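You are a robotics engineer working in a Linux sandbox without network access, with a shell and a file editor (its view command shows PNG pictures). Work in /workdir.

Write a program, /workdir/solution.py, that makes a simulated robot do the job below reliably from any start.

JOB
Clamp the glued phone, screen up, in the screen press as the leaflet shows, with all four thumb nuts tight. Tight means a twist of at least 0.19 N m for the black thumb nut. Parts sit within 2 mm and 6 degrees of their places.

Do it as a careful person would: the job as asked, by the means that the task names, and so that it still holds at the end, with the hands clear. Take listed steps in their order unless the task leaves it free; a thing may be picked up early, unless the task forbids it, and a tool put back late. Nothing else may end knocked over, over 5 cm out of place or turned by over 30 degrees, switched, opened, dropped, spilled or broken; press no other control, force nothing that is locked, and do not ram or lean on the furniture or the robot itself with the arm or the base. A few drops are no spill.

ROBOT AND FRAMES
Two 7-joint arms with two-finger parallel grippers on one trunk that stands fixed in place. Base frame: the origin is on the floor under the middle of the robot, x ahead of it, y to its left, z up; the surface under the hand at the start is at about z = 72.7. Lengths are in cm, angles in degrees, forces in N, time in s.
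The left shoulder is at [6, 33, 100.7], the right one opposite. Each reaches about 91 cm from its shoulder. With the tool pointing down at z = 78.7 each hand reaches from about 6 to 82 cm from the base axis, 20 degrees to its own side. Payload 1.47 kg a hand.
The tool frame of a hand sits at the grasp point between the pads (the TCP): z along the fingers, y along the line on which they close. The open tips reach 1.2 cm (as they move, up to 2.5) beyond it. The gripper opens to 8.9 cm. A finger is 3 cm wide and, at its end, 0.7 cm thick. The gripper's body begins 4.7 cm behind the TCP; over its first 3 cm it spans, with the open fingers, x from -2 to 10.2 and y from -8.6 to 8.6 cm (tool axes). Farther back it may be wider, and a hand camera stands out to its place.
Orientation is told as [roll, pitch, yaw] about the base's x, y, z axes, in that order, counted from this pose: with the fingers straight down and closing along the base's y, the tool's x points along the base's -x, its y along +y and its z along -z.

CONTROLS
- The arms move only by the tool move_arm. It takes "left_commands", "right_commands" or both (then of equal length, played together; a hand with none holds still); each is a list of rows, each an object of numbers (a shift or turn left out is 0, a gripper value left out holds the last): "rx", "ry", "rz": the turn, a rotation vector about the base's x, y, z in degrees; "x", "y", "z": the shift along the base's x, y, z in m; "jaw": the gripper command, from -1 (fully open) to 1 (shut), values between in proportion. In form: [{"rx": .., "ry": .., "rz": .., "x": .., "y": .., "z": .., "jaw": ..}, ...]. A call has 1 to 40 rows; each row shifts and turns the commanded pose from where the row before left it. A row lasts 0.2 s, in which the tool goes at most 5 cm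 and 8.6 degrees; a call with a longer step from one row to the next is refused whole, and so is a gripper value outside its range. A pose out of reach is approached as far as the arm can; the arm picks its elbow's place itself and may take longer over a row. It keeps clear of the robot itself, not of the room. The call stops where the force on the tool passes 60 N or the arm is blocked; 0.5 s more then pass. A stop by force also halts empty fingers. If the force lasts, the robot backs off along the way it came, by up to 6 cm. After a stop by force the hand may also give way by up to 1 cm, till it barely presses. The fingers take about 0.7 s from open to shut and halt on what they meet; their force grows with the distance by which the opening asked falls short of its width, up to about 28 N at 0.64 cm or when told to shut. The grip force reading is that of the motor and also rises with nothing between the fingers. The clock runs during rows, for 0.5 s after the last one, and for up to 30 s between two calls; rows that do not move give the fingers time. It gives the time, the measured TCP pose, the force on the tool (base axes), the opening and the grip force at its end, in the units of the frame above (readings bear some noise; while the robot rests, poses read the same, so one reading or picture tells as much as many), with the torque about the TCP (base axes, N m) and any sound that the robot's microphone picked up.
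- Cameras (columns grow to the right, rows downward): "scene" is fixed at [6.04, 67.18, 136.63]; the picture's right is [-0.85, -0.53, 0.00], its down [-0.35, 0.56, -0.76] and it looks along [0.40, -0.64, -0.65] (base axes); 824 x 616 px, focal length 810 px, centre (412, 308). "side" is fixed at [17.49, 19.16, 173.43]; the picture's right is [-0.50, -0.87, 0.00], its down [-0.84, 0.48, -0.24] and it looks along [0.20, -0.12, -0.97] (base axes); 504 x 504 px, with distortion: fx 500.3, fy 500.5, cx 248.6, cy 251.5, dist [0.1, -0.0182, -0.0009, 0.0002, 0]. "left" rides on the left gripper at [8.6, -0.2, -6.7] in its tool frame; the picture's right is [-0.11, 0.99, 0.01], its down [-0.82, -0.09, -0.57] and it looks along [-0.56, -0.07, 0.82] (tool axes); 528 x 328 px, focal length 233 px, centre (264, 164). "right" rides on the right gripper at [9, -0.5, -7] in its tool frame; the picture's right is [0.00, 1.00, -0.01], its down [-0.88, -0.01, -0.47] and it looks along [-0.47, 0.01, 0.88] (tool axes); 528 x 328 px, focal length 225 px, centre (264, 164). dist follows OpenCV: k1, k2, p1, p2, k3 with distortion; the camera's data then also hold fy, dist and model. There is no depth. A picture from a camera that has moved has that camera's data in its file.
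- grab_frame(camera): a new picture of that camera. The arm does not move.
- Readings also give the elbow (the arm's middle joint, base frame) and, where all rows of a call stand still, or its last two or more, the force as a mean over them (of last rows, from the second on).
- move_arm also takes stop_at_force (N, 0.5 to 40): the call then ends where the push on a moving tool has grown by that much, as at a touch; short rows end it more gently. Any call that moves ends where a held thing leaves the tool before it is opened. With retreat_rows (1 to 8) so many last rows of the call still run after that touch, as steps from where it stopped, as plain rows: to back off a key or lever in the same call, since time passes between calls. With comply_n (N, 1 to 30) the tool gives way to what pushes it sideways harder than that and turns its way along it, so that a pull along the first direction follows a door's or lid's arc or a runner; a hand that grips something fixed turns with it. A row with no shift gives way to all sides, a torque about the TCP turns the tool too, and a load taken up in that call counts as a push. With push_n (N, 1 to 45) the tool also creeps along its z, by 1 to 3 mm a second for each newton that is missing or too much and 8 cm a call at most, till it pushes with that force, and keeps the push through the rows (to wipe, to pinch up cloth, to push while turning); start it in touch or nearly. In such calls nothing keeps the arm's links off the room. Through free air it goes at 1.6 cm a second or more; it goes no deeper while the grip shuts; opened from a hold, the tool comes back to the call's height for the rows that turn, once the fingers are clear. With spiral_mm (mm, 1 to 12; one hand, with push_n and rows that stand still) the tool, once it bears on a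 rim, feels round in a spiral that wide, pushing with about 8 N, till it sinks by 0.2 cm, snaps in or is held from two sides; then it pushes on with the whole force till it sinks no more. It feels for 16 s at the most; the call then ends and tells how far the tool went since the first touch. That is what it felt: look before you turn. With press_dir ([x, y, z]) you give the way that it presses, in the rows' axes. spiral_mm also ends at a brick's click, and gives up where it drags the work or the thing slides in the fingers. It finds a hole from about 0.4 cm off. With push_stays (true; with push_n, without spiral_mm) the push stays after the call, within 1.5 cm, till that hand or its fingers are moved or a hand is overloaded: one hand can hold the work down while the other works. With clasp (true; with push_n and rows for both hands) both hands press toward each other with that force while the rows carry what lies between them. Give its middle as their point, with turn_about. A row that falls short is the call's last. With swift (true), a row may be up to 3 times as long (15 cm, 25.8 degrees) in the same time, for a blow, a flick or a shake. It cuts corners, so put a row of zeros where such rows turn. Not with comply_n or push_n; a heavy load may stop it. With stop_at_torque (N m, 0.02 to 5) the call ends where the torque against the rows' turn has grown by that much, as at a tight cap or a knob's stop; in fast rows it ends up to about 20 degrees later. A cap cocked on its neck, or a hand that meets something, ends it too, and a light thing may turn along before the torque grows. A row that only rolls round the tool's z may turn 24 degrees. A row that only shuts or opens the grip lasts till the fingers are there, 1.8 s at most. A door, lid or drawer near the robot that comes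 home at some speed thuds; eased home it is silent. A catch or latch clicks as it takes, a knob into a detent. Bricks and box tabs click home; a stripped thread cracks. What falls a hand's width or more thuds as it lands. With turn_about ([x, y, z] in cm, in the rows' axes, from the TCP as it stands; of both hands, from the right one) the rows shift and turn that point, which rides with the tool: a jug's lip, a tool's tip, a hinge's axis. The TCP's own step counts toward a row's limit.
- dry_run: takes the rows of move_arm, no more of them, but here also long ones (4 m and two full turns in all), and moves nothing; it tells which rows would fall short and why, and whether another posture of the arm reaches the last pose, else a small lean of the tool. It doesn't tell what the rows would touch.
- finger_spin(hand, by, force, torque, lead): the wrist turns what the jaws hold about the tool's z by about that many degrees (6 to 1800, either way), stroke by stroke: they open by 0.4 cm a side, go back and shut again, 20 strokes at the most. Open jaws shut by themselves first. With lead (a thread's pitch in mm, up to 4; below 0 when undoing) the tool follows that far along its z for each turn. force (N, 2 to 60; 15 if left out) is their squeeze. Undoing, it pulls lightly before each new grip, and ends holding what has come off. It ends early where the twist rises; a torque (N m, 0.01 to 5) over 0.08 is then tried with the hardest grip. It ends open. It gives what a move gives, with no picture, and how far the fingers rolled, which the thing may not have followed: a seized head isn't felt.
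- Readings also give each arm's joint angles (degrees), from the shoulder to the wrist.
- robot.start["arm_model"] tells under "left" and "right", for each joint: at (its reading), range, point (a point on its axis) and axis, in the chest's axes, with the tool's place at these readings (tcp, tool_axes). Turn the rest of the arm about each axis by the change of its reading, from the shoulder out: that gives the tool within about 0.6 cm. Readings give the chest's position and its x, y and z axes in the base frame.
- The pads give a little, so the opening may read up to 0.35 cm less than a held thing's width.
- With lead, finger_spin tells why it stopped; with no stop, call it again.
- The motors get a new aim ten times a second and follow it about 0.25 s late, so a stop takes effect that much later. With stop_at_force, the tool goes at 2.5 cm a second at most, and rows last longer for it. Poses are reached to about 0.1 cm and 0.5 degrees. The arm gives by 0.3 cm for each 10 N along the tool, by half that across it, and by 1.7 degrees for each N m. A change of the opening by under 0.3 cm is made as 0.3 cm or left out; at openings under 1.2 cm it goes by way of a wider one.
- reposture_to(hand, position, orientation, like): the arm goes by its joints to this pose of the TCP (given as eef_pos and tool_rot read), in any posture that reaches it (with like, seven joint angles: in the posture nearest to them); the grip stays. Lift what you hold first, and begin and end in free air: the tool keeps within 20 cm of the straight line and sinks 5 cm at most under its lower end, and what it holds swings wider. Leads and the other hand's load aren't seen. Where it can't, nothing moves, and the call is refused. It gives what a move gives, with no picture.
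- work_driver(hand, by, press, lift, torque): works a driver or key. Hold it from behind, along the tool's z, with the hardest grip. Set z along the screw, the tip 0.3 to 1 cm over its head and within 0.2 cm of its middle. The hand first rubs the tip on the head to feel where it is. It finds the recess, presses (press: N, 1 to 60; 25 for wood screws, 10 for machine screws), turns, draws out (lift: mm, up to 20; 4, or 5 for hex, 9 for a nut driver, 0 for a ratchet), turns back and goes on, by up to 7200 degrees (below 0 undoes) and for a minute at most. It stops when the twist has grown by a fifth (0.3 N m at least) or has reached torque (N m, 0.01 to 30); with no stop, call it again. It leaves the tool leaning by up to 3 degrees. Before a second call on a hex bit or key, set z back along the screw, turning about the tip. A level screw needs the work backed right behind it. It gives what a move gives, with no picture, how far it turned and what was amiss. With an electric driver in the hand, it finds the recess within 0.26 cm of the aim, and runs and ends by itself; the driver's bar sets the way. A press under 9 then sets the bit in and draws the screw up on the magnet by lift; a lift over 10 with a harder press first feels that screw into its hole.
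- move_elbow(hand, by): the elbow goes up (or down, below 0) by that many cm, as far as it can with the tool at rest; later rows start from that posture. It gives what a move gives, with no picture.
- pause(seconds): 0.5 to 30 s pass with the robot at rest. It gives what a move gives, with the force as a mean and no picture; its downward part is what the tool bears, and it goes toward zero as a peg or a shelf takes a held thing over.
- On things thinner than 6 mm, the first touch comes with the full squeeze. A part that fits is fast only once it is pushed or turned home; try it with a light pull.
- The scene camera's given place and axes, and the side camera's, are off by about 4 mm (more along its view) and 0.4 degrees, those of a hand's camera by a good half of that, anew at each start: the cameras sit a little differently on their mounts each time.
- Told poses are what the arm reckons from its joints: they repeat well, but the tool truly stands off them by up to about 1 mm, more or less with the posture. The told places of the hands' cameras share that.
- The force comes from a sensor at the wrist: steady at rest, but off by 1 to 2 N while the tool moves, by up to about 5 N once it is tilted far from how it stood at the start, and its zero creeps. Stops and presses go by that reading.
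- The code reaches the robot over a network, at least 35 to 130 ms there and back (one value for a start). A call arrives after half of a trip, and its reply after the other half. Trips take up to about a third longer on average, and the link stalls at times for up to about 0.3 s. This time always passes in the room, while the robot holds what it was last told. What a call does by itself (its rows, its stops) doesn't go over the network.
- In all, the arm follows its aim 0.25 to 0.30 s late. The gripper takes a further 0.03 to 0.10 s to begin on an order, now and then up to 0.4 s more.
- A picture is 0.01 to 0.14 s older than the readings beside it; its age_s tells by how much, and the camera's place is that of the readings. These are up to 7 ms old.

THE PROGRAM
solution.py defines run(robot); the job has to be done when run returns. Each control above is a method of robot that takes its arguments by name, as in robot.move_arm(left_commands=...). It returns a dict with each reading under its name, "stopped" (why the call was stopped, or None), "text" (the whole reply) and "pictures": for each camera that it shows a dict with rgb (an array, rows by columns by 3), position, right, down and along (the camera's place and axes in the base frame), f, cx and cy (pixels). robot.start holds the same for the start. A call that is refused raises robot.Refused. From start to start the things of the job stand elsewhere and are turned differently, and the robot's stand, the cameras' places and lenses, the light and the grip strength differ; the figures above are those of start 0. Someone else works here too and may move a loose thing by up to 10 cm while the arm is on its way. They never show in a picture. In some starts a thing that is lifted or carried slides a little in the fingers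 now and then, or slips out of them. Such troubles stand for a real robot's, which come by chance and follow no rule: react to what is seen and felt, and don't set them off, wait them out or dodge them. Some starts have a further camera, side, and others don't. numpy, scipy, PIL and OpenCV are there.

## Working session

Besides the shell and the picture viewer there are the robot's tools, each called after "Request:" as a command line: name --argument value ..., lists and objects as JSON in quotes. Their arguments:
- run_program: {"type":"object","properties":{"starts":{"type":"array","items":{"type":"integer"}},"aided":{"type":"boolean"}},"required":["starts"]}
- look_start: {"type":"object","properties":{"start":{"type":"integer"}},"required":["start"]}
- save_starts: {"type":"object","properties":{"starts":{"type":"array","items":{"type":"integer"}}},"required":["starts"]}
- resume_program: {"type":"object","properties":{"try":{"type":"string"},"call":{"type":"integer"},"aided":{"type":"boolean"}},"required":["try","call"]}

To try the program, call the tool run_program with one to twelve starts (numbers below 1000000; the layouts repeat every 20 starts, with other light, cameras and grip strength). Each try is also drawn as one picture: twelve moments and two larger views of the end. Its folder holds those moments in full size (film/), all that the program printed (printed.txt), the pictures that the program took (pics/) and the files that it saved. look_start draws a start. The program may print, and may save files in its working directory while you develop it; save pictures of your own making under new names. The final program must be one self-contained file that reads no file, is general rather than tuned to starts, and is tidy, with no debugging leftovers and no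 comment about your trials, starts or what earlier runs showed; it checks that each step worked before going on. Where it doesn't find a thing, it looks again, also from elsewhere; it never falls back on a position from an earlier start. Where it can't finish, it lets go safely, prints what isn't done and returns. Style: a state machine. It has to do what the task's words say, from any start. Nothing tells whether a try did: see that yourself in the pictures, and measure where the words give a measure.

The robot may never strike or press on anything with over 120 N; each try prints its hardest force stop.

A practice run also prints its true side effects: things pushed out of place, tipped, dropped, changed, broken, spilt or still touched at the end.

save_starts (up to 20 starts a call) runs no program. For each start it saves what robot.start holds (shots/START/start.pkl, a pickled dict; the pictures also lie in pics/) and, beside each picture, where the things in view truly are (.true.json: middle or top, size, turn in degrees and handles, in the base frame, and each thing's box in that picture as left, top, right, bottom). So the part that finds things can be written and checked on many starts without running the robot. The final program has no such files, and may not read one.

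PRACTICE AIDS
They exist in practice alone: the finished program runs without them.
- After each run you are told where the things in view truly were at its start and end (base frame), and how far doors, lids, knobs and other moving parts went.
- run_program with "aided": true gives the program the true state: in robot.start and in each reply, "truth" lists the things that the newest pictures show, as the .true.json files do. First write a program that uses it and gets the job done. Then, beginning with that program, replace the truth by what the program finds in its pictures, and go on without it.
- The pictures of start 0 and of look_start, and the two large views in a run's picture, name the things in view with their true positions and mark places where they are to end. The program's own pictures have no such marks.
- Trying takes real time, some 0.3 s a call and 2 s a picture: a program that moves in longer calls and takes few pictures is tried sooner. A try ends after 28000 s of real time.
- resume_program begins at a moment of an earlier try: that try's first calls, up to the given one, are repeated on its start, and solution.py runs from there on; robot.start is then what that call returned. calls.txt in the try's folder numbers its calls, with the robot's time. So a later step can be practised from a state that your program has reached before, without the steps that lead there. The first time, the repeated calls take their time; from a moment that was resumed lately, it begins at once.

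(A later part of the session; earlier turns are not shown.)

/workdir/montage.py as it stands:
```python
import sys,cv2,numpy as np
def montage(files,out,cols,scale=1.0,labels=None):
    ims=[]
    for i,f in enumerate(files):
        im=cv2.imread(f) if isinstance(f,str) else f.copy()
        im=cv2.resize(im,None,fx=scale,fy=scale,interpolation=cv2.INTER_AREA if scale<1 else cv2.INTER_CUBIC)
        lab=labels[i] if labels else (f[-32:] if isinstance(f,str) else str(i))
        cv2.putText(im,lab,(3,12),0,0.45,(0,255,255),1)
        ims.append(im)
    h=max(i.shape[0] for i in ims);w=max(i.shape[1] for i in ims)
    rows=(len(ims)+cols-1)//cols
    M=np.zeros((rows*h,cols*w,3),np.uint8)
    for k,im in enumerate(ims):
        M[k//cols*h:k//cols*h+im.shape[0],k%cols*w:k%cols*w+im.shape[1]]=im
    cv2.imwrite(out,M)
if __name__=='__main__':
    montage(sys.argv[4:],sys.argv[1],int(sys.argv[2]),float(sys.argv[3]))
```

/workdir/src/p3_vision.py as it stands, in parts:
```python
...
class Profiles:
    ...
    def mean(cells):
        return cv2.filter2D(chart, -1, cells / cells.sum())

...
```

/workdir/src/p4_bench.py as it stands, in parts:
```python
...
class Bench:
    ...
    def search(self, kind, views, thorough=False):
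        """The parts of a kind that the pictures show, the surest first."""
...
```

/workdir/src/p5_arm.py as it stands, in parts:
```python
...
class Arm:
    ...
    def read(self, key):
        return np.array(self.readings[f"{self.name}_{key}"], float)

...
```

```bash
cd /workdir && cat src/p6_plan.py; cat dev.py | head -50
```

```text
# ---------------------------------------------------------------- planning

WIDTHS = dict(dowel=0.75, mould=5.6, phone=5.56, pad=5.4, sleeve=1.7, plate=1.42, washer=2.09,
              nut=2.8)
# Heights of the fingers' lowest corner above a part's underside, the better first.
TIP_HEIGHTS = dict(dowel=(1.1, 1.6), mould=(-0.04,), phone=(0.05, 0.3), pad=(-0.02, 0.15),
                   sleeve=(0.3, 1.0), plate=(1.1,), washer=(-0.35, -0.04), nut=(0.3, 0.85))
# For each way in which a part may fall: how far beyond its middle that corner goes to give it
# a quarter turn, and how far above the ground the part then has to be let go.
FALLS = dict(dowel=[(lying, 0.89, 0)], washer=[(lying, 1.2, 0), (overturned, 0.3, 0)],
             sleeve=[(lying, 0.82, 0.9)], nut=[(lying, 1.95, 0), (overturned, 1.0, 0.33)])
PLAY = 1.2  # by so much the fingers open wider than a part
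RELAY_COST = 8.0
OVERREACH = 16  # the wrist goes no farther beyond the tray's ends, where the room is unknown
NOTCH = 7.5  # the turn from one pose of a stroke to the next


@dataclass(eq=False)
class Grip:
    tool: np.ndarray  # the tool's pose in the part's frame
    width: float
    cost: float
    overhang: float  # how far the fingers reach below the upright part
    drop: float = 0.0  # and below the part that they have turned

    @property
    def upright(self):
        """Whether it is a grip from above on the standing part."""
        return self.tool[2, 2] < -0.8


@dataclass
class Move:
    """A part's way from where it lies to its seat, or to a place from where it gets there."""
    part: Part
    cost: float = 0.0
    arm: Arm = None
    grip: Grip = None
    pick: np.ndarray = None  # poses of the tool
    place: np.ndarray = None
    seat: int = None

    @property
    def goal(self):
        return self.place @ inverse(self.grip.tool)


def grips_for(kind, scale):
    """All the grips on a kind of part: from above as it stands, and as it may have fallen."""

    def by_corner(frame, x, height, lean, cost, width=WIDTHS[kind]):
        tip = tip_reach(width * scale) + SKIN
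        corners = np.array([[-1.5, 0, tip], [1.5, 0, tip]])
        tool = frame @ tool_pose([x, 0, height], 180, lean) @ shifted(-corners[int(lean < 0)])
        return Grip(tool, width * scale, cost, max(0, -carry(tool, corners)[:, 2].min()))

    top = part_shape(kind).cloud[:, 2].max() * scale
    leans = (0, 10, 20, 30) + (45,) * (kind != "pad")
    alongs = (0,) if kind in ROUND else (1.2,) if kind == "pad" else (0, -1.2, 1.2)
    yaws = (0, 180) if kind == "phone" else (0,)
    for yaw, lean, (rank, low), along in itertools.product(yaws, leans, enumerate(TIP_HEIGHTS[kind]), alongs):
        x = along - min(1.5, 0.4 * (top - low) / max(np.tan(np.radians(lean)), 0.01))
        yield by_corner(turned(Z * yaw), x, low, lean, lean / 15 + rank + abs(along))
    for fallen, beyond, drop in FALLS.get(kind, ()):
        # Taken with the hand leaning back, it makes a quarter turn as the hand leans far forward.
        floor = inverse(fallen(kind, scale))
        yield replace(by_corner(floor, beyond, 0, -28, 4.8), drop=drop)
        middle = (WIDTHS if fallen is lying else HEIGHTS)[kind] * scale / 2
        yaws = (0,) if fallen is overturned else range(0, 180 if kind in REVERSIBLE else 360, 90)
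        for yaw, high, (x, lean, cost) in itertools.product(yaws, (False, True), (
                (-1.5, 0, 2), (-0.6, 15, 3.5), (-0.2, 30, 5), (-0.5, 0, 5), (-2.5, 0, 5), (-0.2, 45, 7))):
            by_ends = yaw % 180 > 0
            yield by_corner(floor @ turned(Z * yaw), x, high * (middle - 0.12), lean,
                            cost + 3 * high + 2 * by_ends, (HEIGHTS if by_ends else WIDTHS)[kind])


def symmetries(kind, scale):
    spins = [turned(Z * a) for a in range(0, 360, 15 if kind in ROUND else 180)]
    if kind in REVERSIBLE:
        spins += [overturned(kind, scale) @ spin for spin in spins]
    return spins[:1] if kind == "phone" else spins


def gap_to(boxes, points):
    """The least distance from boxes to points that are given in the boxes' frame."""
    outside = np.maximum(np.abs(points[:, None] - boxes[:, :3]) - boxes[:, 3:], 0)
    return np.sqrt((outside ** 2).sum(2).min(initial=100.0))


def corners_of(boxes):
    return (boxes[:, None, :3] + boxes[:, None, 3:] * lattice(*[(-1, 1)] * 3)).reshape(-1, 3)


def cheapest(ways):
    """The way, given as (cost, ...), that costs least."""
    cost, *way = min(ways, key=lambda way: way[0], default=[np.inf])
    if cost == np.inf:
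        raise Setback("a place on the press is out of reach")
    return way


class Planner:
    """Chooses hand and grip so that the hand reaches, and stays clear of, everything."""

    def __init__(self, bench, arms, kind):
        self.bench, self.arms, self.kind = bench, arms, kind
        self.grips = list(grips_for(kind, bench.scale))
        self.width = WIDTHS[kind] * bench.scale

    def crowding(self, tool, obstacles, width, play=PLAY):
        """What it costs that things are near the hand in this pose; infinite if they touch it."""
        fingers = finger_boxes(width, play)
        fingers[:, 2] += SKIN
        tips, body = carry(tool, corners_of(fingers)), carry(tool, corners_of(HAND_BOXES))
        local = carry(inverse(tool), obstacles)
        near = (obstacles[:, 2] > tips[:, 2].min() + 0.08) & (np.abs(local[:, 0]) < 3)
        room = min(gap_to(fingers, local[near]),
                   gap_to(HAND_BOXES, local[obstacles[:, 2] > body[:, 2].min() - 1.5]) - 0.3)
        points = np.vstack([tips + 0.1 * Z, body - 0.4 * Z])
        wrist = carry(inverse(self.bench.kit) @ tool, -Z * HAND_LENGTH)
        if (room < 0.05 or (points[:, 2] < self.bench.ground(points)).any()
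                or abs(wrist[1]) > TRAY[3] + OVERREACH):
            return np.inf
        return 4 * max(0, 0.8 - room)

    def holds(self, pose, but, guided=False):
        """For each (arm, grip) that can hold a part in this pose: the cost and the tool's pose.

        A part that is guided may be let go a little above the pose.
        """
        obstacles = self.bench.obstacles(but)
        obstacles = obstacles[np.linalg.norm((obstacles - place_of(pose))[:, :2], axis=1) < 24]
        found = {}
        for grip, spin in itertools.product(self.grips, symmetries(self.kind, self.bench.scale)):
            tool = pose @ spin @ grip.tool
            tool[2, 3] += grip.overhang if guided else grip.drop * (tool[2, 0] > 0)
            if abs(tool[2, 1]) > (0.25 if self.kind in ROUND else 0.85) or tool[2, 2] > -0.4 or tool[2, 0] < -0.52:
                continue
            costs = {arm: self.strain(arm, tool) for arm in self.arms}
            if min(costs.values()) < np.inf:
                crowding = self.crowding(tool, obstacles, grip.width)
                for arm, cost in costs.items():
                    if cost + crowding < found.get((arm, grip), (np.inf,))[0]:
                        found[arm, grip] = cost + crowding, tool
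        return found

    @staticmethod
    def strain(arm, tool):
        spare, bend, twist = arm.posture(tool)
        across = -arm.side * tool[1, 3]
        if spare < 0.5 or not 12 < bend < 115 or abs(twist) > 166 or across > 26:
            return np.inf
        return ((twist / 130) ** 2 + max(0, abs(twist) - 145) / 8 + max(0, 4 - spare) / 3
                + max(0, 25 - bend) / 8 + max(0, across - 5) / 10)

    def touches(self, point, busy):
        """Ways to put shut fingertips on a point: (cost, arm, the tool's pose)."""
        obstacles, ways = self.bench.obstacles(), []
        beside = np.linalg.norm((obstacles - point)[:, :2], axis=1) > 1.0
        obstacles = obstacles[beside & (obstacles[:, 2] > point[2] + 0.2)]
        for arm, yaw, lean in itertools.product(self.arms, range(60, 301, 20), (0, 10, 20, 30)):
            tool = tool_pose(point, yaw, lean) @ shifted([min(lean / 14, 1.4), 0, -tip_reach(0) - SKIN])
            tool[2, 3] += (1.5 - min(lean / 14, 1.4)) * np.sin(np.radians(lean))
            cost = self.strain(arm, tool) + lean / 15 + (arm is not busy)
            ways.append((cost + self.crowding(tool, obstacles, 0, 0), arm, tool))
        return [way for way in ways if way[0] < np.inf]

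    def swivel(self, arm, tool, axis):
        """Turns about an upright axis that the hand has room for, over a quarter turn at most."""
        obstacles = self.bench.obstacles()

        def free(angle):
            pose = turned(Z * angle, axis) @ tool
            return self.strain(arm, pose) + self.crowding(pose, obstacles, self.width, 0) < 4.5

        less, more = sorted((list(itertools.takewhile(free, side * 2 * NOTCH * np.arange(1, 7)))
                             for side in (-arm.side, arm.side)), key=len)
        return (more + less)[:6]

    def pinches(self, dowel, busy):
        """The best arm, and two of its poses, to pinch a fitted dowel from two directions."""
        obstacles, ways = self.bench.obstacles(dowel), []
        tools = [(grip.cost, dowel.pose @ turned(Z * angle) @ grip.tool)
                 for grip in self.grips if grip.upright for angle in range(0, 360, 15)]
        for arm in self.arms:
            rated = [(cost + self.strain(arm, tool), tool) for cost, tool in tools]
            rated = [(cost + self.crowding(tool, obstacles, self.width), tool) for cost, tool in rated if cost < np.inf]
            ways += [(a[0] + b[0] + 12 * abs(a[1][:, 1] @ b[1][:, 1]) + (arm is not busy), arm, a[1], b[1])
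                     for a, b in itertools.combinations(rated, 2)]
        return cheapest(ways)

    def strokes(self, nut, busy):
        """Ways to turn a nut on its stud, the best first: (arm, clockwise poses of the tool)."""
        obstacles, ways = self.bench.obstacles(nut), []
        grips = [grip for grip in self.grips if grip.upright][::len(TIP_HEIGHTS["nut"])]
        for arm, grip in itertools.product(self.arms, grips):
            tools = [nut.pose @ turned(-Z * angle) @ grip.tool for angle in np.arange(0, 360, NOTCH)]
            first = np.argmax([arm.posture(tool)[2] for tool in tools])
            for free, run in itertools.groupby(tools[first:] + tools[:first], key=lambda tool: (
                    self.strain(arm, tool) < 4.5 and arm.posture(tool)[0] > 1.2
                    and self.crowding(tool, obstacles, self.width) < 0.5)):
                run = list(run)
                if free and len(run) > 5:
                    upright = run[0][2, 2] < -0.999
                    ways.append((len(run) * (1 + upright) * (1 + 0.2 * (arm is busy)), arm, run))
        return [way[1:] for way in sorted(ways, key=lambda way: -way[0])]

    def goals(self, part):
        """For each (arm, grip): the cost, the tool's pose and the number of the best free seat."""
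        found = {}
        for number in self.bench.free_seats(self.kind):
            for key, (cost, tool) in self.holds(self.bench.seat(self.kind, number), part, True).items():
                if cost < found.get(key, (np.inf,))[0]:
                    found[key] = cost, tool, number
        return found

    def spots(self, part):
        """Poses in which a part can be set down, to be taken anew."""
        bench, kind = self.bench, self.kind
        places = [(x, y) for x in (-5.5, -8.0, -14.5) for y in (-32, -25, -19, -13, 0, 13, 19, 25)]
        places += [riser[:2] for riser in RISERS]
        rests = [turned(Z * a) for a in range(0, 360 if kind in ("phone", "nut") else 180, 45)]
        if kind in ROUND and tilt_of(part.pose) > 45:
            places = [(0, 0), (-11, 0), (-6.5, 13), (-6.5, 22), (-3.5, -26)] + places[-4:]
            rests = [rest @ lying(kind, bench.scale) for rest in rests]
            rests += dict(sleeve=[np.eye(4)], nut=[np.eye(4), overturned(kind, bench.scale)]).get(kind, [])
            if kind == "dowel":  # by a rim, since the fingers that stand it up reach below it
                for side in (-1, 1):
                    yield bench.on_press(0.7 - PRESS[2], 2.3 * side, 0)
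                    yield bench.on_press(0, side * (PRESS[3] - 0.7), 0)
                    for x in (-10, -6, 2):
                        yield bench.at(x, TRAY[1] + side * (TRAY[3] - 0.7), TRAY_TOP)
        elif kind in ROUND:
            rests = rests[:1]
        obstacles, cloud = bench.obstacles(part), bench.shapes[kind].cloud
        box = np.r_[bench.shapes[kind].middle, np.ptp(cloud, axis=0) / 2 + 1.5 * Z][None]
        for (x, y), rest in itertools.product(places, rests):
            pose = bench.at(x, y, 0)
            pose[2, 3] = floor = bench.ground(place_of(pose)[None])[0]
            higher = obstacles[obstacles[:, 2] > floor + 0.05]
            if gap_to(box, carry(inverse(pose @ rest), higher)) > 0.7:
                yield pose @ rest

    def moves(self, part, relays=0):
        """The first moves of the ways that bring a part to a seat with so many stops."""
        goals = self.goals(part)
        stops = [self.holds(spot, part) for spot in self.spots(part)] if relays else []
        for _ in range(relays):
            onward, goals = goals, {}
            for holds in stops:
                rest = min((cost + key[1].cost + onward[key][0] for key, (cost, _) in holds.items()
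                            if key in onward), default=np.inf)
                for key, (cost, tool) in holds.items():
                    if cost + rest + RELAY_COST < goals.get(key, (np.inf,))[0]:
                        goals[key] = cost + rest + RELAY_COST, tool, None
        return [Move(part, cost + grip.cost + goals[arm, grip][0], arm, grip, tool, *goals[arm, grip][1:])
                for (arm, grip), (cost, tool) in self.holds(part.pose, part).items()
                if (arm, grip) in goals and not (grip.drop and tool[2, 0] > 0)]


import glob,pickle,json,os,sys,time
exec(''.join(open(f).read() for f in sorted(glob.glob('/workdir/src/p*.py'))))
exec(open('/workdir/dbg.py').read())
from montage import montage
np.set_printoptions(precision=2,suppress=True,linewidth=200)
def overlay(view,items,size=None,pad=12,k=2):
    P=[]
    for shape,pose in items:
        e=shape.edges_from((inverse(pose)@view.pose)[:3,3],view.focal);p=carry(pose,e[:,:3]);P.append(view.project(p[view.sees(p)]))
    im=np.clip(view.image[...,::-1],0,255).astype(np.uint8);lo=np.zeros(2)
    if size and len(P[0]):
        lo=np.maximum(P[0].min(0)-pad,0).astype(int);hi=(P[0].max(0)+pad).astype(int);im=im[lo[1]:hi[1],lo[0]:hi[0]]
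    if size: k=size/max(im.shape)
    im=cv2.resize(im,None,fx=k,fy=k,interpolation=cv2.INTER_CUBIC)
    for j,uv in enumerate(P):
        for q in (uv-lo+.5)*k: cv2.circle(im,(int(q[0]),int(q[1])),1 if k>3 else 0,[(0,255,255),(255,0,255),(0,255,0)][j%3],-1)
    return im
DOWN_=np.diag([-1.,1.,-1.,1.])
def toolpose(rd,h):
    p=shifted(rd[h+'_eef_pos']);p[:3,:3]=Rotation.from_euler('xyz',rd[h+'_tool_rot'],degrees=True).as_matrix();return p@DOWN_
def load(pattern):
    out=[]
    for f in sorted(glob.glob(pattern)):
        d=pickle.load(open(f,'rb'));(h,p),=d['pictures'].items();out.append((h,p,d['last']))
    return out
def calib(D):
    M=inverse(toolpose(D[0][2],D[0][0]))@camera_pose(D[0][1])
    F=fit([finger_outline(rd[h+'_width']) for h,p,rd in D],np.eye(4),[View(p,M) for h,p,rd in D],(0.15,0.15,0.3),0.15,axes=M[:3,:3],pivot=place_of(M),slack=0.1,noise=1.0)
    return inverse(M)@inverse(F.pose)@M
def mkviews(D,E):
    V=[]
    for h,p,rd in D:
        v=View(p,camera_pose(p)@E);v.covers.append((finger_shape(rd[h+'_width']),toolpose(rd,h),0.15));V.append(v)
    return V
def survey(s):
    V=[]
    for c in 'lr':
        D=load(f'runs/006_start{s}/{c}?.pkl');V+=mkviews(D,calib(D))
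    return V
NAMES={'brass dowel':'dowel','blue mould':'mould','glued phone':'phone','foam pad':'pad','clear pressure plate':'plate','red stop sleeve':'sleeve','white washer':'washer','black thumb nut':'nut'}
def truth(s):
    T={}
    for f in glob.glob(f'shots/{s}/pics/*.true.json'):
        for t in json.load(open(f))['things']:
            if t['name'] in NAMES: T[tuple(t['centre'])]=t
    return list(T.values())
def bench(s):
    V=survey(s);kit,sc=pickle.load(open(f'tmp/kit{s}.pkl','rb'))
    kit[2,3]={1:74.6,5:72.9,8:74.42,9:72.92,10:73.2,13:74.27}[s]+1.335*sc-.15
    k=fit(tray_shape().add(press_shape()).scaled(sc),kit,V,(.2,.2,0),(0,0,.3),stretch=.01,slack=1.)
```

```bash
cd /workdir && for d in runs/055_*; do echo "== $d $(tail -1 $d/calls.txt)"; cat $d/printed.txt | cut -c1-100; done; ls runs/051_start221/c0*INSERT* | head -8; grep -n "MOVE" runs/051_start221/log.txt | head -6;  ls runs/051_start228/c0*INSERT* | head -8; grep -n "MOVE" runs/051_start228/log.txt | head -7
```

```text
== runs/055_start240 1313 2411.1 s reposture_to
insert: stopped in row 6 (left hand): the held thing left the tool; the commanded pose is now the me
choose: no mould is to be seen
choose: no mould is within reach
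inspect: stopped in row 6 (left hand): the held thing left the tool; the commanded pose is now the m
insert: the phone did not go down
choose: no plate is to be seen
insert: stopped in row 3 (right hand): the force on the tool changed by as much as was asked; the co
choose: no nut is to be seen
The phone is clamped.
== runs/055_start241 994 1905.8 s reposture_to
pick: the sleeve is not where it was seen
insert: the part has left the fingers
The phone is clamped.
== runs/055_start242 916 1671.8 s reposture_to
The phone is clamped.
== runs/055_start244 968 1969.3 s reposture_to
The phone is clamped.
== runs/055_start246 1166 2229.9 s reposture_to
insert: the phone did not go down
insert: the phone did not go down
The phone is clamped.
== runs/055_start248 916 1731.2 s reposture_to
The phone is clamped.
== runs/055_start251 786 1502.5 s reposture_to
pick: the sleeve is not where it was seen
The phone is clamped.
== runs/055_start252 947 1781.0 s reposture_to
pick: the sleeve is not where it was seen
The phone is clamped.
== runs/055_start254 1154 2077.7 s reposture_to
inspect: stopped in row 4 (left hand): the held thing left the tool; the commanded pose is now the m
pick: the sleeve is not where it was seen
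The phone is clamped.
== runs/055_start255 806 1491.8 s reposture_to
The phone is clamped.
== runs/055_start257 854 1639.2 s reposture_to
The phone is clamped.
== runs/055_start258 610 1271.4 s reposture_to
insert: stopped in row 3 (left hand): the held thing left the tool; the commanded pose is now the me
insert: stopped in row 7 (right hand): the held thing left the tool; the commanded pose is now the m
press_home: the pad is not home
insert: the pad is not seen in the fingers
choose: no pad is to be seen
choose: no pad is to be seen
choose: no pad is to be seen
press_home: the pad is not home
pick: the pad did not come up
insert: the pad is not seen in the fingers
Not done: 1 x pad to fit, 4 x sleeve to fit, 1 x plate to fit, 4 x washer to fit, 4 x nut to fit.
runs/051_start221/c0080_INSERT.pkl
runs/051_start221/c0149_INSERT.pkl
runs/051_start221/c0191_INSERT.pkl
runs/051_start221/c0250_INSERT.pkl
runs/051_start221/c0388_INSERT.pkl
runs/051_start221/c0431_INSERT.pkl
runs/051_start221/c0457_INSERT.pkl
runs/051_start221/c0487_INSERT.pkl
27:[72] MOVE dowel left 0.304 relays 0 [52.71 -2.25 75.83] yaw/lean [145.   0. 115.   0.] seat 1
49:[108] MOVE dowel right 4.072 relays 0 [81.61 -1.72 75.83] yaw/lean [205.  30. 235.  30.] seat 0
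70:[140] MOVE dowel right 4.077 relays 0 [81.64 -1.76 75.83] yaw/lean [205.  30. 235.  30.] seat 0
95:[172] MOVE mould left 1.564 relays 0 [72.04  8.27 75.52] yaw/lean [183.  20. 175.  20.] seat 0
124:[220] MOVE phone left 14.569 relays 1 [71.75 17.16 75.67] yaw/lean [171.   0. 355.   0.] seat None
137:[239] MOVE phone left 1.525 relays 0 [71.72  7.09 75.67] yaw/lean [175.  20. 175.  20.] seat 0
runs/051_start228/c0078_INSERT.pkl
runs/051_start228/c0158_INSERT.pkl
runs/051_start228/c0197_INSERT.pkl
runs/051_start228/c0260_INSERT.pkl
runs/051_start228/c0285_INSERT.pkl
runs/051_start228/c0319_INSERT.pkl
runs/051_start228/c0347_INSERT.pkl
runs/051_start228/c0395_INSERT.pkl
25:[70] MOVE dowel left 1.284 relays 0 [37.2  14.55 75.62] yaw/lean [145.   0. 115.   0.] seat 1
47:[103] MOVE dowel right 34.488 relays 2 [ 33.12 -51.82  73.98] yaw/lean [ 78.   0. 175.   0.] seat None
62:[125] MOVE dowel left 21.396 relays 1 [ 50.43 -18.33  76.01] yaw/lean [355. -28. 175.  62.] seat None
78:[150] MOVE dowel right 1.392 relays 0 [ 42.64 -15.49  76.91] yaw/lean [205.   0. 235.   0.] seat 0
100:[184] MOVE mould right 0.19 relays 0 [52.46 -6.19 75.43] yaw/lean [159.  -0. 175.   0.] seat 0
122:[213] MOVE phone right 1.003 relays 0 [54.09  1.77 75.47] yaw/lean [344.   0. 175.   0.] seat 0
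143:[249] MOVE phone right 0.033 relays 0 [51.68 -5.9  75.47] yaw/lean [215.   0. 175.   0.] seat 0
```

```bash
cd /workdir && P=runs/055_start246/pics && ls $P/*.png | sed -n 40,75p | xargs -n1 basename | tr '\n' ' '; python montage.py tmp/m.png 6 0.5 $(ls $P/*.png | sed -n 40,93p)
```

```text
1129_right.png 1136_right.png 1138_right.png 1141_right.png 1157_right.png 119_right.png 1205_right.png 127_right.png 130_right.png 136_right.png 140_right.png 160_right.png 168_right.png 170_right.png 179_right.png 181_right.png 184_right.png 198_right.png 203_left.png 205_left.png 214_left.png 217_left.png 221_left.png 320_left.png 323_left.png 447_left.png 449_left.png 452_left.png 455_left.png 459_right.png 461_right.png 463_right.png 465_right.png 471_left.png 473_left.png 481_left.png 
```

View /workdir/tmp/m.png

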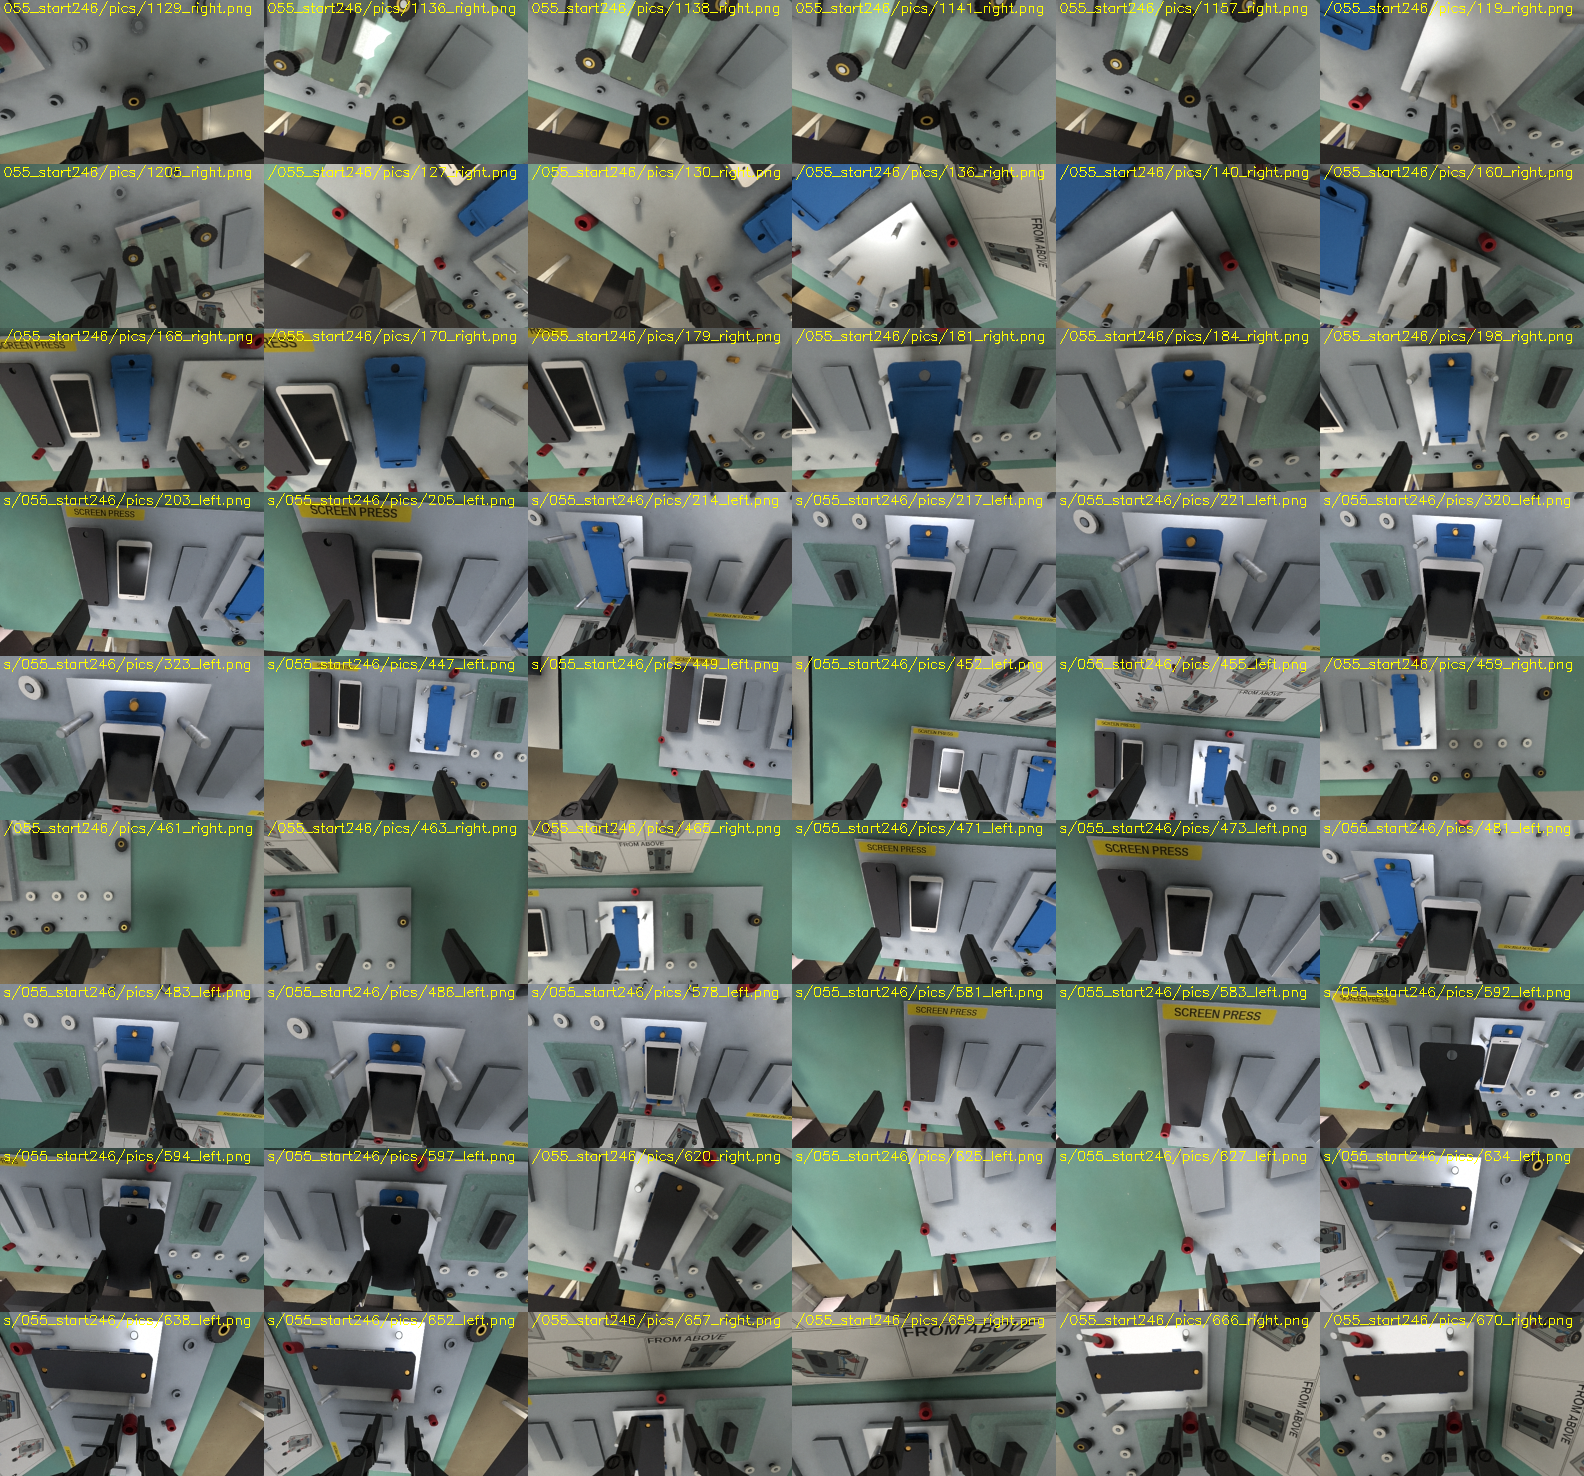

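```bash
cd /workdir && python - <<'EOF'
import glob,re
for f in sorted(glob.glob('runs/04[6-7]_*/log.txt')+glob.glob('runs/051_*/log.txt')):
    L=open(f).read().split('\n'); out=[]; on=None
    for l in L:
        if 'MOVE' in l: 
            on=next((k for k in ('mould','phone','plate') if f' {k} ' in l and 'seat None' not in l),None)
            if on: out.append(' |'+on[:2]+l.split()[3][0]+re.search(r'yaw/lean \[([^\]]*)\]',l).group(1).replace('.','').split()[2]+':')
        if on and 'no entry' in l: out.append('x')
        elif on and ' entry' in l: out.append('o')
        if on and ' spiral' in l: out.append('S')
        if on and 'SETBACK' in l: out.append('!')
    print(f.split('/')[1],''.join(out))
EOF
sed -n 150,175p runs/055_start246/calls.txt | tr '\n' ';'; awk '$4=="grab_frame"{printf "%s ", $1}' runs/055_start246/calls.txt | cut -c1-400
```

```text
046_start161  |mol175:o |phl175:o |plr175:o
046_start163  |mol194:! |mor194:o |phl14:o |plr194:o
046_start164  |mol187:o |phl7:o |plr187:o
046_start165  |mor167:o |phr167:o |plr167:o
046_start167  |mor182:o |phl182:o |plr182:o
046_start168  |mor175:o |phr175:xxxxxxxxxxxo |plr175:o
046_start169  |mol190:o |phl10:o |pll190:o
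046_start170  |mor184:xo |phl4:o |plr183:o
046_start173  |mor172:xo |phl172:! |phl172:o |plr172:o
046_start174  |mol166:o |phl166:xxxxxxxxxxxxxS |plr166:o
046_start176  |mol179:o |phl359:o |plr179:o
046_start179  |mor188:o |phr189:xxxxxxxxxxxxxS |plr188:o
047_start163  |mol194:xxxxxxxS!! |mor194:xxxxxo |phl14:xxxxxxxxxxxxxS |plr193:o
047_start167  |mol182:o |phl182:xxxxxxxxxxxxxS |plr182:o
047_start200  |mol180:xo |phl360:! |phr180:xxxxxo!! |plr180:o
047_start202  |mol179:! |mol179:! |mol179:o!o |phl359:xxxxxxxxxxxxxS |plr179:o
047_start206  |mor178:o |phl358:xxxo |plr178:o
047_start211  |mor173:xxxxxo |phr173:xxxxxxxxxxxxxS |plr174:o
047_start212  |mor191:o |phl11:xxxxxxxxxxo |plr191:xo
047_start214  |mol166:o |phl166:o |plr166:xxxxxxxS
047_start215  |mor173:!! |mor173:o |phl173:xxxxxxxxxxxxxS |plr173:xxxxxo
047_start217  |mol174:o |phl174:xo |plr174:xo
047_start218  |mor173:! |mol173:! |mor173:! |mol173:o |phl173:xxxo |plr173:o
047_start219  |mor188:o |phr188:xxxxxxxxxxxxxS |plr189:o
051_start221  |mol175:o |phl175:xxxxxxxxxxxxxS |plr174:xxxo
051_start223  |mol194:o |phl14:xxxxxxxxxxxxxS |plr194:o
051_start224  |mol187:o |phl7:xxxxxxxxxxxxxS |plr187:o
051_start225  |mor167:o |phr167:o |plr167:o
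051_start227  |mol182:xo |phl182:o |plr182:o
051_start228  |mor175:o |phr175:! |phr175:o |plr175:o
051_start229  |mol190:o |phl10:xxxxxxxxxxxxxS |pll190:o
051_start230  |mor183:o |phl3:xxxxxxxxxxxxxS |plr183:o
051_start233  |mor172:o |phl172:xxo |plr172:xxxxxo
051_start234  |mol167:o |phl167:o |plr167:o
051_start236  |mol179:xo |phl359:xxxxxxxxxxxxxS |plr179:o
051_start239  |mor188:o |phr188:o |plr188:o
150 301.0 s grab_frame;151 303.1 s move_arm;152 303.2 s grab_frame;153 305.0 s move_arm;154 308.5 s move_arm;155 308.6 s grab_frame;156 310.1 s move_arm;157 311.4 s move_arm;158 312.6 s move_arm;159 313.9 s move_arm;160 315.2 s move_arm;161 317.9 s move_arm;162 320.8 s move_arm;163 323.1 s move_arm;164 325.0 s move_arm;165 326.7 s move_arm;166 327.8 s move_arm;167 327.9 s grab_frame;168 332.0 s move_arm;169 333.2 s reposture_to;170 333.3 s dry_run;171 337.2 s move_arm;172 337.3 s grab_frame;173 341.6 s move_arm;174 341.8 s grab_frame;175 343.3 s move_arm;6 8 10 12 14 18 20 22 24 26 36 39 48 51 53 55 57 59 63 65 67 70 75 77 83 86 97 104 106 112 115 133 140 142 150 152 155 167 172 174 182 185 188 281 284 402 404 406 409 413 415 417 419 424 426 434 436 439 528 531 533 541 543 546 568 573 575 582 585 599 604 606 613 616 631 636 638 645 648 660 665 667 674 677 692 695 697 704 706 709 721 724 726 733 735 738 752 755 757 764 766 769 776 778 781 783 790 7
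```

```bash
cd /workdir && python - <<'EOF'
import glob,re
for f in sorted(glob.glob('runs/04[6-7]_*/log.txt')+glob.glob('runs/051_*/log.txt')):
    L=open(f).read().split('\n'); out=[]; on=None
    for l in L:
        if 'MOVE' in l: 
            on=next((k for k in ('phone','mould') if f' {k} ' in l and 'seat None' not in l),None)
            if on: out.append(' |'+on[:2]+l.split()[3][0]+re.search(r'yaw/lean \[([^\]]*)\]',l).group(1).replace('.','').split()[2]+':')
        def z(): return ' %d'%round(100*float(re.findall(r'\[([^\]]*)\]',l)[1].split()[2]))
        if on=='mould' and ' sunk' in l: out.append(z())
        if on!='phone': continue
        if 'no entry' in l: out.append(z())
        elif ' entry' in l: out.append(' o'+z())
        if ' spiral' in l: out.append(' S'+z())
        if 'SETBACK' in l: out.append('!')
        if 'check phone' in l: out.append(' c'+str(re.findall(r'\[([^\]]*)\]',l)[1].split()[:2]))
    print(f.split('/')[1],''.join(out))
EOF
awk '/MOVE phone/{f=1} f' runs/051_start224/log.txt | head -24 | cut -c1-220
```

```text
046_start161  |mol175: 1 |phl175: o 7 c['0.01', '-0.06']
046_start163  |mol194: |mor194: -8 |phl14: o 9 c['0.09', '-0.01']
046_start164  |mol187: -8 |phl7: o 6 c['0.17', '0.01']
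046_start165  |mor167: -3 |phr167: o 8 c['-0.09', '0.05']
046_start167  |mor182: -1 |phl182: o 9 c['-0.02', '0.05']
046_start168  |mor175: 4 |phr175: 12 11 10 11 11 10 28 27 35 30 32 o 8 c['-0.1', '-0.15']
046_start169  |mol190: -7 |phl10: o 6 c['0.08', '-0.05']
046_start170  |mor184: -6 |phl4: o 8 c['-0.', '0.']
046_start173  |mor172: -3 |phl172:! |phl172: o 3 c['-0.05', '-0.02']
046_start174  |mol166: -7 |phl166: 10 12 11 12 11 13 13 30 8 36 40 39 10 S 5 c['0.02', '0.07']
046_start176  |mol179: 0 |phl359: o 6 c['0.11', '-0.03']
046_start179  |mor188: -8 |phr189: 18 16 15 18 17 17 19 39 42 43 19 18 20 S 9 c['-0.1', '-0.04']
047_start163  |mol194: 1 |mor194: -3 |phl14: 32 34 34 34 33 35 35 33 33 33 35 35 34 S -4 c['-0.', '-0.08']
047_start167  |mol182: 1 |phl182: 16 14 13 12 11 13 39 41 42 40 13 13 33 S 9 c['-0.19', '-0.12']
047_start200  |mol180: -12 |phl360:! |phr180: 36 35 36 33 35 o 6 c['-0.08', '0.1']!!
047_start202  |mol179: |mol179: |mol179: 134 2 |phl359: 29 24 33 27 28 26 32 27 30 23 14 41 38 S 3 c['0.17', '0.16']
047_start206  |mor178: -5 |phl358: 39 38 37 o 5 c['0.18', '0.']
047_start211  |mor173: -5 |phr173: 11 13 33 33 12 11 12 30 28 12 10 11 33 S 13 c['-0.09', '-0.1']
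047_start212  |mor191: 2 |phl11: 24 24 19 23 24 30 22 26 24 22 o 6 c['0.13', '-0.01']
047_start214  |mol166: 0 |phl166: o 6 c['0.01', '-0.04']
047_start215  |mor173: |mor173: -3 |phl173: 40 40 39 39 41 41 42 42 41 13 41 41 41 S 9 c['-0.18', '0.21'] c['-0.15', '0.18']
047_start217  |mol174: -1 |phl174: 36 o 7 c['0.04', '0.05']
047_start218  |mor173: |mol173: |mor173: |mol173: 1 |phl173: 13 13 13 o 9 c['-0.05', '0.05']
047_start219  |mor188: 8 |phr188: 23 31 31 34 24 23 32 33 52 53 43 22 35 S 10 c['-0.04', '0.04']
051_start221  |mol175: 3 |phl175: 18 29 19 17 17 14 12 32 25 15 12 11 37 S 9 c['-0.17', '-0.14']
051_start223  |mol194: -3 |phl14: 33 36 35 33 32 33 30 30 27 30 31 33 36 S -2 c['0.07', '0.12']
051_start224  |mol187: 1 |phl7: 32 30 34 27 30 32 28 30 31 31 30 30 31 S 5 c['0.2', '-0.14']
051_start225  |mor167: 10 |phr167: o 8 c['-0.06', '-0.04']
051_start227  |mol182: -11 |phl182: o 3 c['-0.11', '-0.1']
051_start228  |mor175: 7 |phr175:! |phr175: o 8 c['-0.11', '-0.03']
051_start229  |mol190: 15 |phl10: 39 37 35 35 34 35 35 37 35 32 33 33 32 S 1 c['0.18', '-0.07']
051_start230  |mor183: -5 |phl3: 32 55 52 54 54 51 54 53 52 28 49 47 53 S 13 c['-0.27', '0.13'] c['-0.12', '0.14']
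051_start233  |mor172: -7 |phl172: 35 35 o 6 c['0.01', '-0.11']
051_start234  |mol167: -8 |phl167: o 6 c['-0.06', '0.09']
051_start236  |mol179: 5 |phl359: 33 30 29 10 13 14 33 34 37 12 12 33 35 S 8 c['0.07', '-0.01']
051_start239  |mor188: -5 |phr188: o 8 c['-0.02', '-0.']
[177] MOVE phone left 1.759 relays 0 [67.27 21.92 74.14] yaw/lean [200.   0.   7.   0.] seat 0
[177] STATE PICK 336.7 14:32:14
[179] seen [-0.06  0.03  0.  ] 0.0 [0.98 0.69] [-0. -0.  0.] 0.948
[181] seen [0.04 0.01 0.  ] 0.0 [0.99 0.82] [0. 0. 0.] 0.99
[183] down [ 0.01  0.07 -0.04] False
[184] grip 0.04 22.6 [-0.2 -0.1  0.4]
[185] STATE INSPECT 351.6 14:32:31
[188] tuck left 39 8 0.062
[189] press [-0.21 -0.03  0.  ] [ 0.24 -0.07  0.02] 0.935 921 
[189] presence mould 0 0.875 0.078 401 0.0
[189] STATE INSERT 359.9 14:32:43
[191] held [ 0.    0.04 -0.03] [0.12 0.24 0.13] 0.963 [ 0.04  0.04 -0.07] [0.12 0.27 0.13] 0.961
[191] press [0.01 0.02 0.  ] [ 0.05 -0.19 -0.02] 0.966 565 
[194] held [ 0.01 -0.03 -0.01] [-0.06 -0.02 -0.01] 0.954 [ 0.03 -0.03 -0.04] [-0.08 -0.02 -0.01] 0.957
[194] press [ 0.03 -0.    0.  ] [ 0.09 -0.1   0.02] 0.894 881 
[197] no entry [ 0.06 -0.02  0.32] [-0.09 -0.5   0.07] depth 0.296 [-0.2 -0.6  2.5] 373.5
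[205] no entry [ 0.13 -0.05  0.3 ] [-0.07 -0.7  -0.43] depth 0.296 [ 0.5 -1.3  2.2] 383.4
[220] no entry [0.08 0.04 0.34] [-0.03 -0.19 -0.02] depth 0.296 [-1.2 -0.5  2.7] 401.9
[224] no entry [0.04 0.06 0.27] [ 0.12 -0.57 -0.02] depth 0.296 [-0.2 -1.   2.6] 407.0
[229] no entry [-0.01 -0.03  0.3 ] [ 0.09 -0.37 -0.02] depth 0.296 [-1.3 -0.2  2.5] 413.5
[238] no entry [-0.03 -0.06  0.32] [ 0.08 -0.27 -0.12] depth 0.296 [0.3 0.5 2.1] 424.8
[245] no entry [ 0.14 -0.06  0.28] [ 0.23 -0.66 -0.02] depth 0.296 [0.3 0.4 2.4] 433.8
[256] no entry [ 0.23 -0.01  0.3 ] [ 0.23 -0.66 -0.12] depth 0.296 [ 0.  -0.7  2.4] 447.5
[263] no entry [0.13 0.09 0.31] [ 0.19 -0.36  0.18] depth 0.296 [-1.7 -1.2  3.1] 456.5
```

```bash
cd /workdir && python - <<'EOF'
import glob,re,numpy as np
np.set_printoptions(precision=2,suppress=True)
for kind in ('phone','mould','plate'):
  allp=[]
  for f in sorted(glob.glob('runs/04[6-7]_*/log.txt')+glob.glob('runs/051_*/log.txt')):
    L=open(f).read().split('\n'); on=None
    for l in L:
        if 'MOVE' in l: 
            on=f' {kind} ' in l and 'seat None' not in l
            if on:
                yaw=float(re.search(r'yaw/lean \[([^\]]*)\]',l).group(1).split()[2]); arm=l.split()[3][0]; ok=[];bad=[]
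                a=np.radians(yaw-180); R=np.array([[np.cos(a),np.sin(a)],[-np.sin(a),np.cos(a)]])
        if not on: continue
        if ' entry' in l or ' spiral' in l:
            v=np.array(re.findall(r'\[([^\]]*)\]',l)[1].split(),float); depth=float(l.split('depth')[1].split()[0])
            (ok if v[2]<depth-(0.09 if kind=='phone' else 0.19) else bad).append(R@v[:2])
        if ' sunk' in l and ok:
            allp.append(np.mean(ok,0))
            if bad: print(kind,f.split('/')[1],arm,yaw,len(ok),len(bad),np.mean(ok,0))
  print(kind,'mean',np.mean(allp,0),'sd',np.std(allp,0))
EOF
sed -n 112,199p src/p2_models.py
```

```text
phone 046_start168 r 175.0 7 5 [0.02 0.01]
phone 046_start174 l 166.0 10 4 [0.07 0.01]
phone 046_start179 r 189.0 10 4 [ 0.01 -0.01]
phone 047_start163 l 14.0 1 13 [0.37 0.  ]
phone 047_start167 l 182.0 9 5 [-0.03 -0.07]
phone 047_start200 r 180.0 1 5 [ 0.04 -0.1 ]
phone 047_start202 l 359.0 2 12 [ 0.1  -0.16]
phone 047_start206 l 358.0 1 3 [ 0.   -0.08]
phone 047_start211 r 173.0 9 5 [-0.06 -0.01]
phone 047_start212 l 11.0 1 10 [0.14 0.  ]
phone 047_start215 l 173.0 2 12 [-0.11  0.23]
phone 047_start217 l 174.0 1 1 [ 0.06 -0.  ]
phone 047_start219 r 188.0 1 13 [ 0.2 -0.1]
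phone 051_start221 l 175.0 10 4 [-0.09 -0.04]
phone 051_start223 l 14.0 1 13 [-0.17 -0.31]
phone 051_start224 l 7.0 1 13 [0.09 0.18]
phone 051_start229 l 10.0 1 13 [0.15 0.16]
phone 051_start230 l 3.0 1 13 [ 0.38 -0.29]
phone 051_start233 l 172.0 1 2 [0.11 0.06]
phone 051_start236 l 359.0 6 8 [0.1  0.01]
phone mean [ 0.04 -0.01] sd [0.11 0.1 ]
mould 046_start170 r 184.0 1 1 [ 0.14 -0.05]
mould 046_start173 r 172.0 1 1 [0.1  0.01]
mould 047_start163 l 194.0 1 7 [ 0.19 -0.11]
mould 047_start163 r 194.0 1 5 [-0.1  -0.18]
mould 047_start200 l 180.0 1 1 [0.12 0.01]
mould 047_start211 r 173.0 1 5 [ 0.02 -0.07]
mould 051_start227 l 182.0 1 1 [ 0.06 -0.01]
mould 051_start236 l 179.0 1 1 [0.11 0.05]
mould mean [0.03 0.  ] sd [0.05 0.05]
plate 047_start212 r 191.0 1 1 [ 0.13 -0.05]
plate 047_start214 r 166.0 1 7 [0.48 0.12]
plate 047_start215 r 173.0 1 5 [-0.01 -0.1 ]
plate 047_start217 r 174.0 1 1 [ 0.09 -0.02]
plate 051_start221 r 174.0 1 3 [-0.04  0.06]
plate 051_start233 r 172.0 1 5 [ 0.01 -0.13]
plate mean [ 0.03 -0.01] sd [0.09 0.05]
                    out = cosine * unit(toward) + sine * np.cross(Z, unit(toward))
                    seen.append(np.c_[[x, y, z] + radius * out + heights, [Z * 0.15] * count])
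        seen = np.vstack(seen)
        return seen[~self.hides(seen[:, :3], eye)]


# The kit at scale 1. Its frame: the middle of the press's top face, x toward the leaflet.
CORNERS = ((1, 1), (-1, -1), (1, -1), (-1, 1))
STUDS = [(5.63 * a, 4.66 * b) for a, b in CORNERS]
HOLES = [(6.99, 0.0), (-6.99, 0.0)]
HOLE_DEPTH = 0.89
THREAD, PITCH = 0.82, 0.125  # a nut slides down its stud till it is THREAD above the washer
TABLE_GUESS = 72.7  # the height of the table that the job tells; pictures refine it
STUD_TOP, TRAY_TOP, TABLE_TOP = 4.64, -1.335, -2.09
TRAY = (-2.385, 0.12, 14.39, 33.96)  # middle and half sizes, as for those below
PRESS = (0.0, 0.0, 8.925, 6.395)
LABEL = (11.1, 27.0, 0.8, 6.1)
RISERS = [(1.05, 12.6, 5.8, 1.92), (2.0, 21.6, 4.62, 1.92), (1.05, 30.1, 5.8, 1.92),
          (3.65, -16.5, 4.35, 3.35)]
RISER_TOP = -0.56
PEG_ROW = (-10.45, -16.42, -22.39, -28.36)
WASHER_PEGS = [(-7.8, y) for y in PEG_ROW]
SLEEVE_PEGS = [(-12.0, y) for y in (10.5, 15.85, 21.2, 26.5)]
SOCKETS = [(-13.1, 3.8), (-13.1, -3.8)]
LEAFLET_HALF, LEAFLET_HEIGHT, LEAFLET_LEAN = 20.5, 30.0, 30.0
HEIGHTS = dict(dowel=2.62, mould=0.47, phone=0.76, pad=0.57, sleeve=1.87, plate=0.76,
               washer=0.4, nut=1.45)


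def press_shape():
    shape = Shape().block(*PRESS, TRAY_TOP + 0.1, 0, rim=True)
    for x, y in STUDS:
        shape.post(x, y, 0.38, -0.1, STUD_TOP, chamfer=0.08).ring(x, y, STUD_TOP, 0.275)
    for x, y in HOLES:
        shape.ring(x, y, 0, 0.405)
    return shape


def tray_shape():
    return Shape().block(*TRAY, TABLE_TOP, TRAY_TOP, rim=True)


def holders_shape():
    """The pegs, sockets and risers that are fixed on the tray."""
    shape = Shape()
    for x, y in WASHER_PEGS:
        shape.post(x, y, 0.7, TRAY_TOP, RISER_TOP).post(x, y, 0.33, RISER_TOP, -0.15)
    for y in PEG_ROW:
        shape.post(-13.35, y, 0.3, TRAY_TOP, -0.4)
    for x, y in SLEEVE_PEGS:
        shape.post(x, y, 0.33, TRAY_TOP, -0.2)
    for x, y in SOCKETS:
        shape.post(x, y, 0.8, TRAY_TOP, -0.5)
    for riser in RISERS:
        shape.block(*riser, TRAY_TOP, RISER_TOP)
    return shape


def leaflet_shape():
    """The leaning card; its origin is the middle of its lower edge."""
    up = turned(Y * LEAFLET_LEAN)[:3, 2]
    front, across = np.cross(up, Y), Y * LEAFLET_HALF
    shape = Shape().line(-across, across, front, front)
    for foot in (-across, across):
        shape.line(foot, foot + up * LEAFLET_HEIGHT, front, front)
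    grid = lattice(spread(0, LEAFLET_HEIGHT, 1.5), spread(-LEAFLET_HALF, LEAFLET_HALF, 1.5))
    shape.cloud = grid @ [up, Y]
    return shape


def part_shape(kind):
    """A part; its origin is the middle of its underside, x its long axis."""
    shape, top = Shape(), HEIGHTS[kind]
    if kind == "dowel":
        shape.post(0, 0, 0.375, 0, top, chamfer=0.08)
    elif kind == "sleeve":
        shape.post(0, 0, 0.85, 0, top, rim=True).ring(0, 0, top, 0.43).ring(0, 0, 0, 0.43, -Z)
    elif kind == "washer":
        shape.post(0, 0, 1.045, 0, top, rim=True).ring(0, 0, top, 0.445)
    elif kind == "nut":
        shape.post(0, 0, 1.4, 0.5, top).post(0, 0, 0.8, 0, 0.5)
        shape.ring(0, 0, top, 0.38).ring(0, 0, top, 0.61)
    elif kind == "phone":
        shape.block(0, 0, 5.87, 2.78, 0, top, corner=0.7, rim=True)
        shape.frame(-0.204, 0, top, 4.835, 2.506)  # the screen; the earpiece is toward +x
    elif kind == "plate":
        shape.block(0, 0, 7.35, 6.1, 0, top, corner=0.6, clear=True)
        shape.block(0, 0, 2.86, 0.71, top, 2.85)
```

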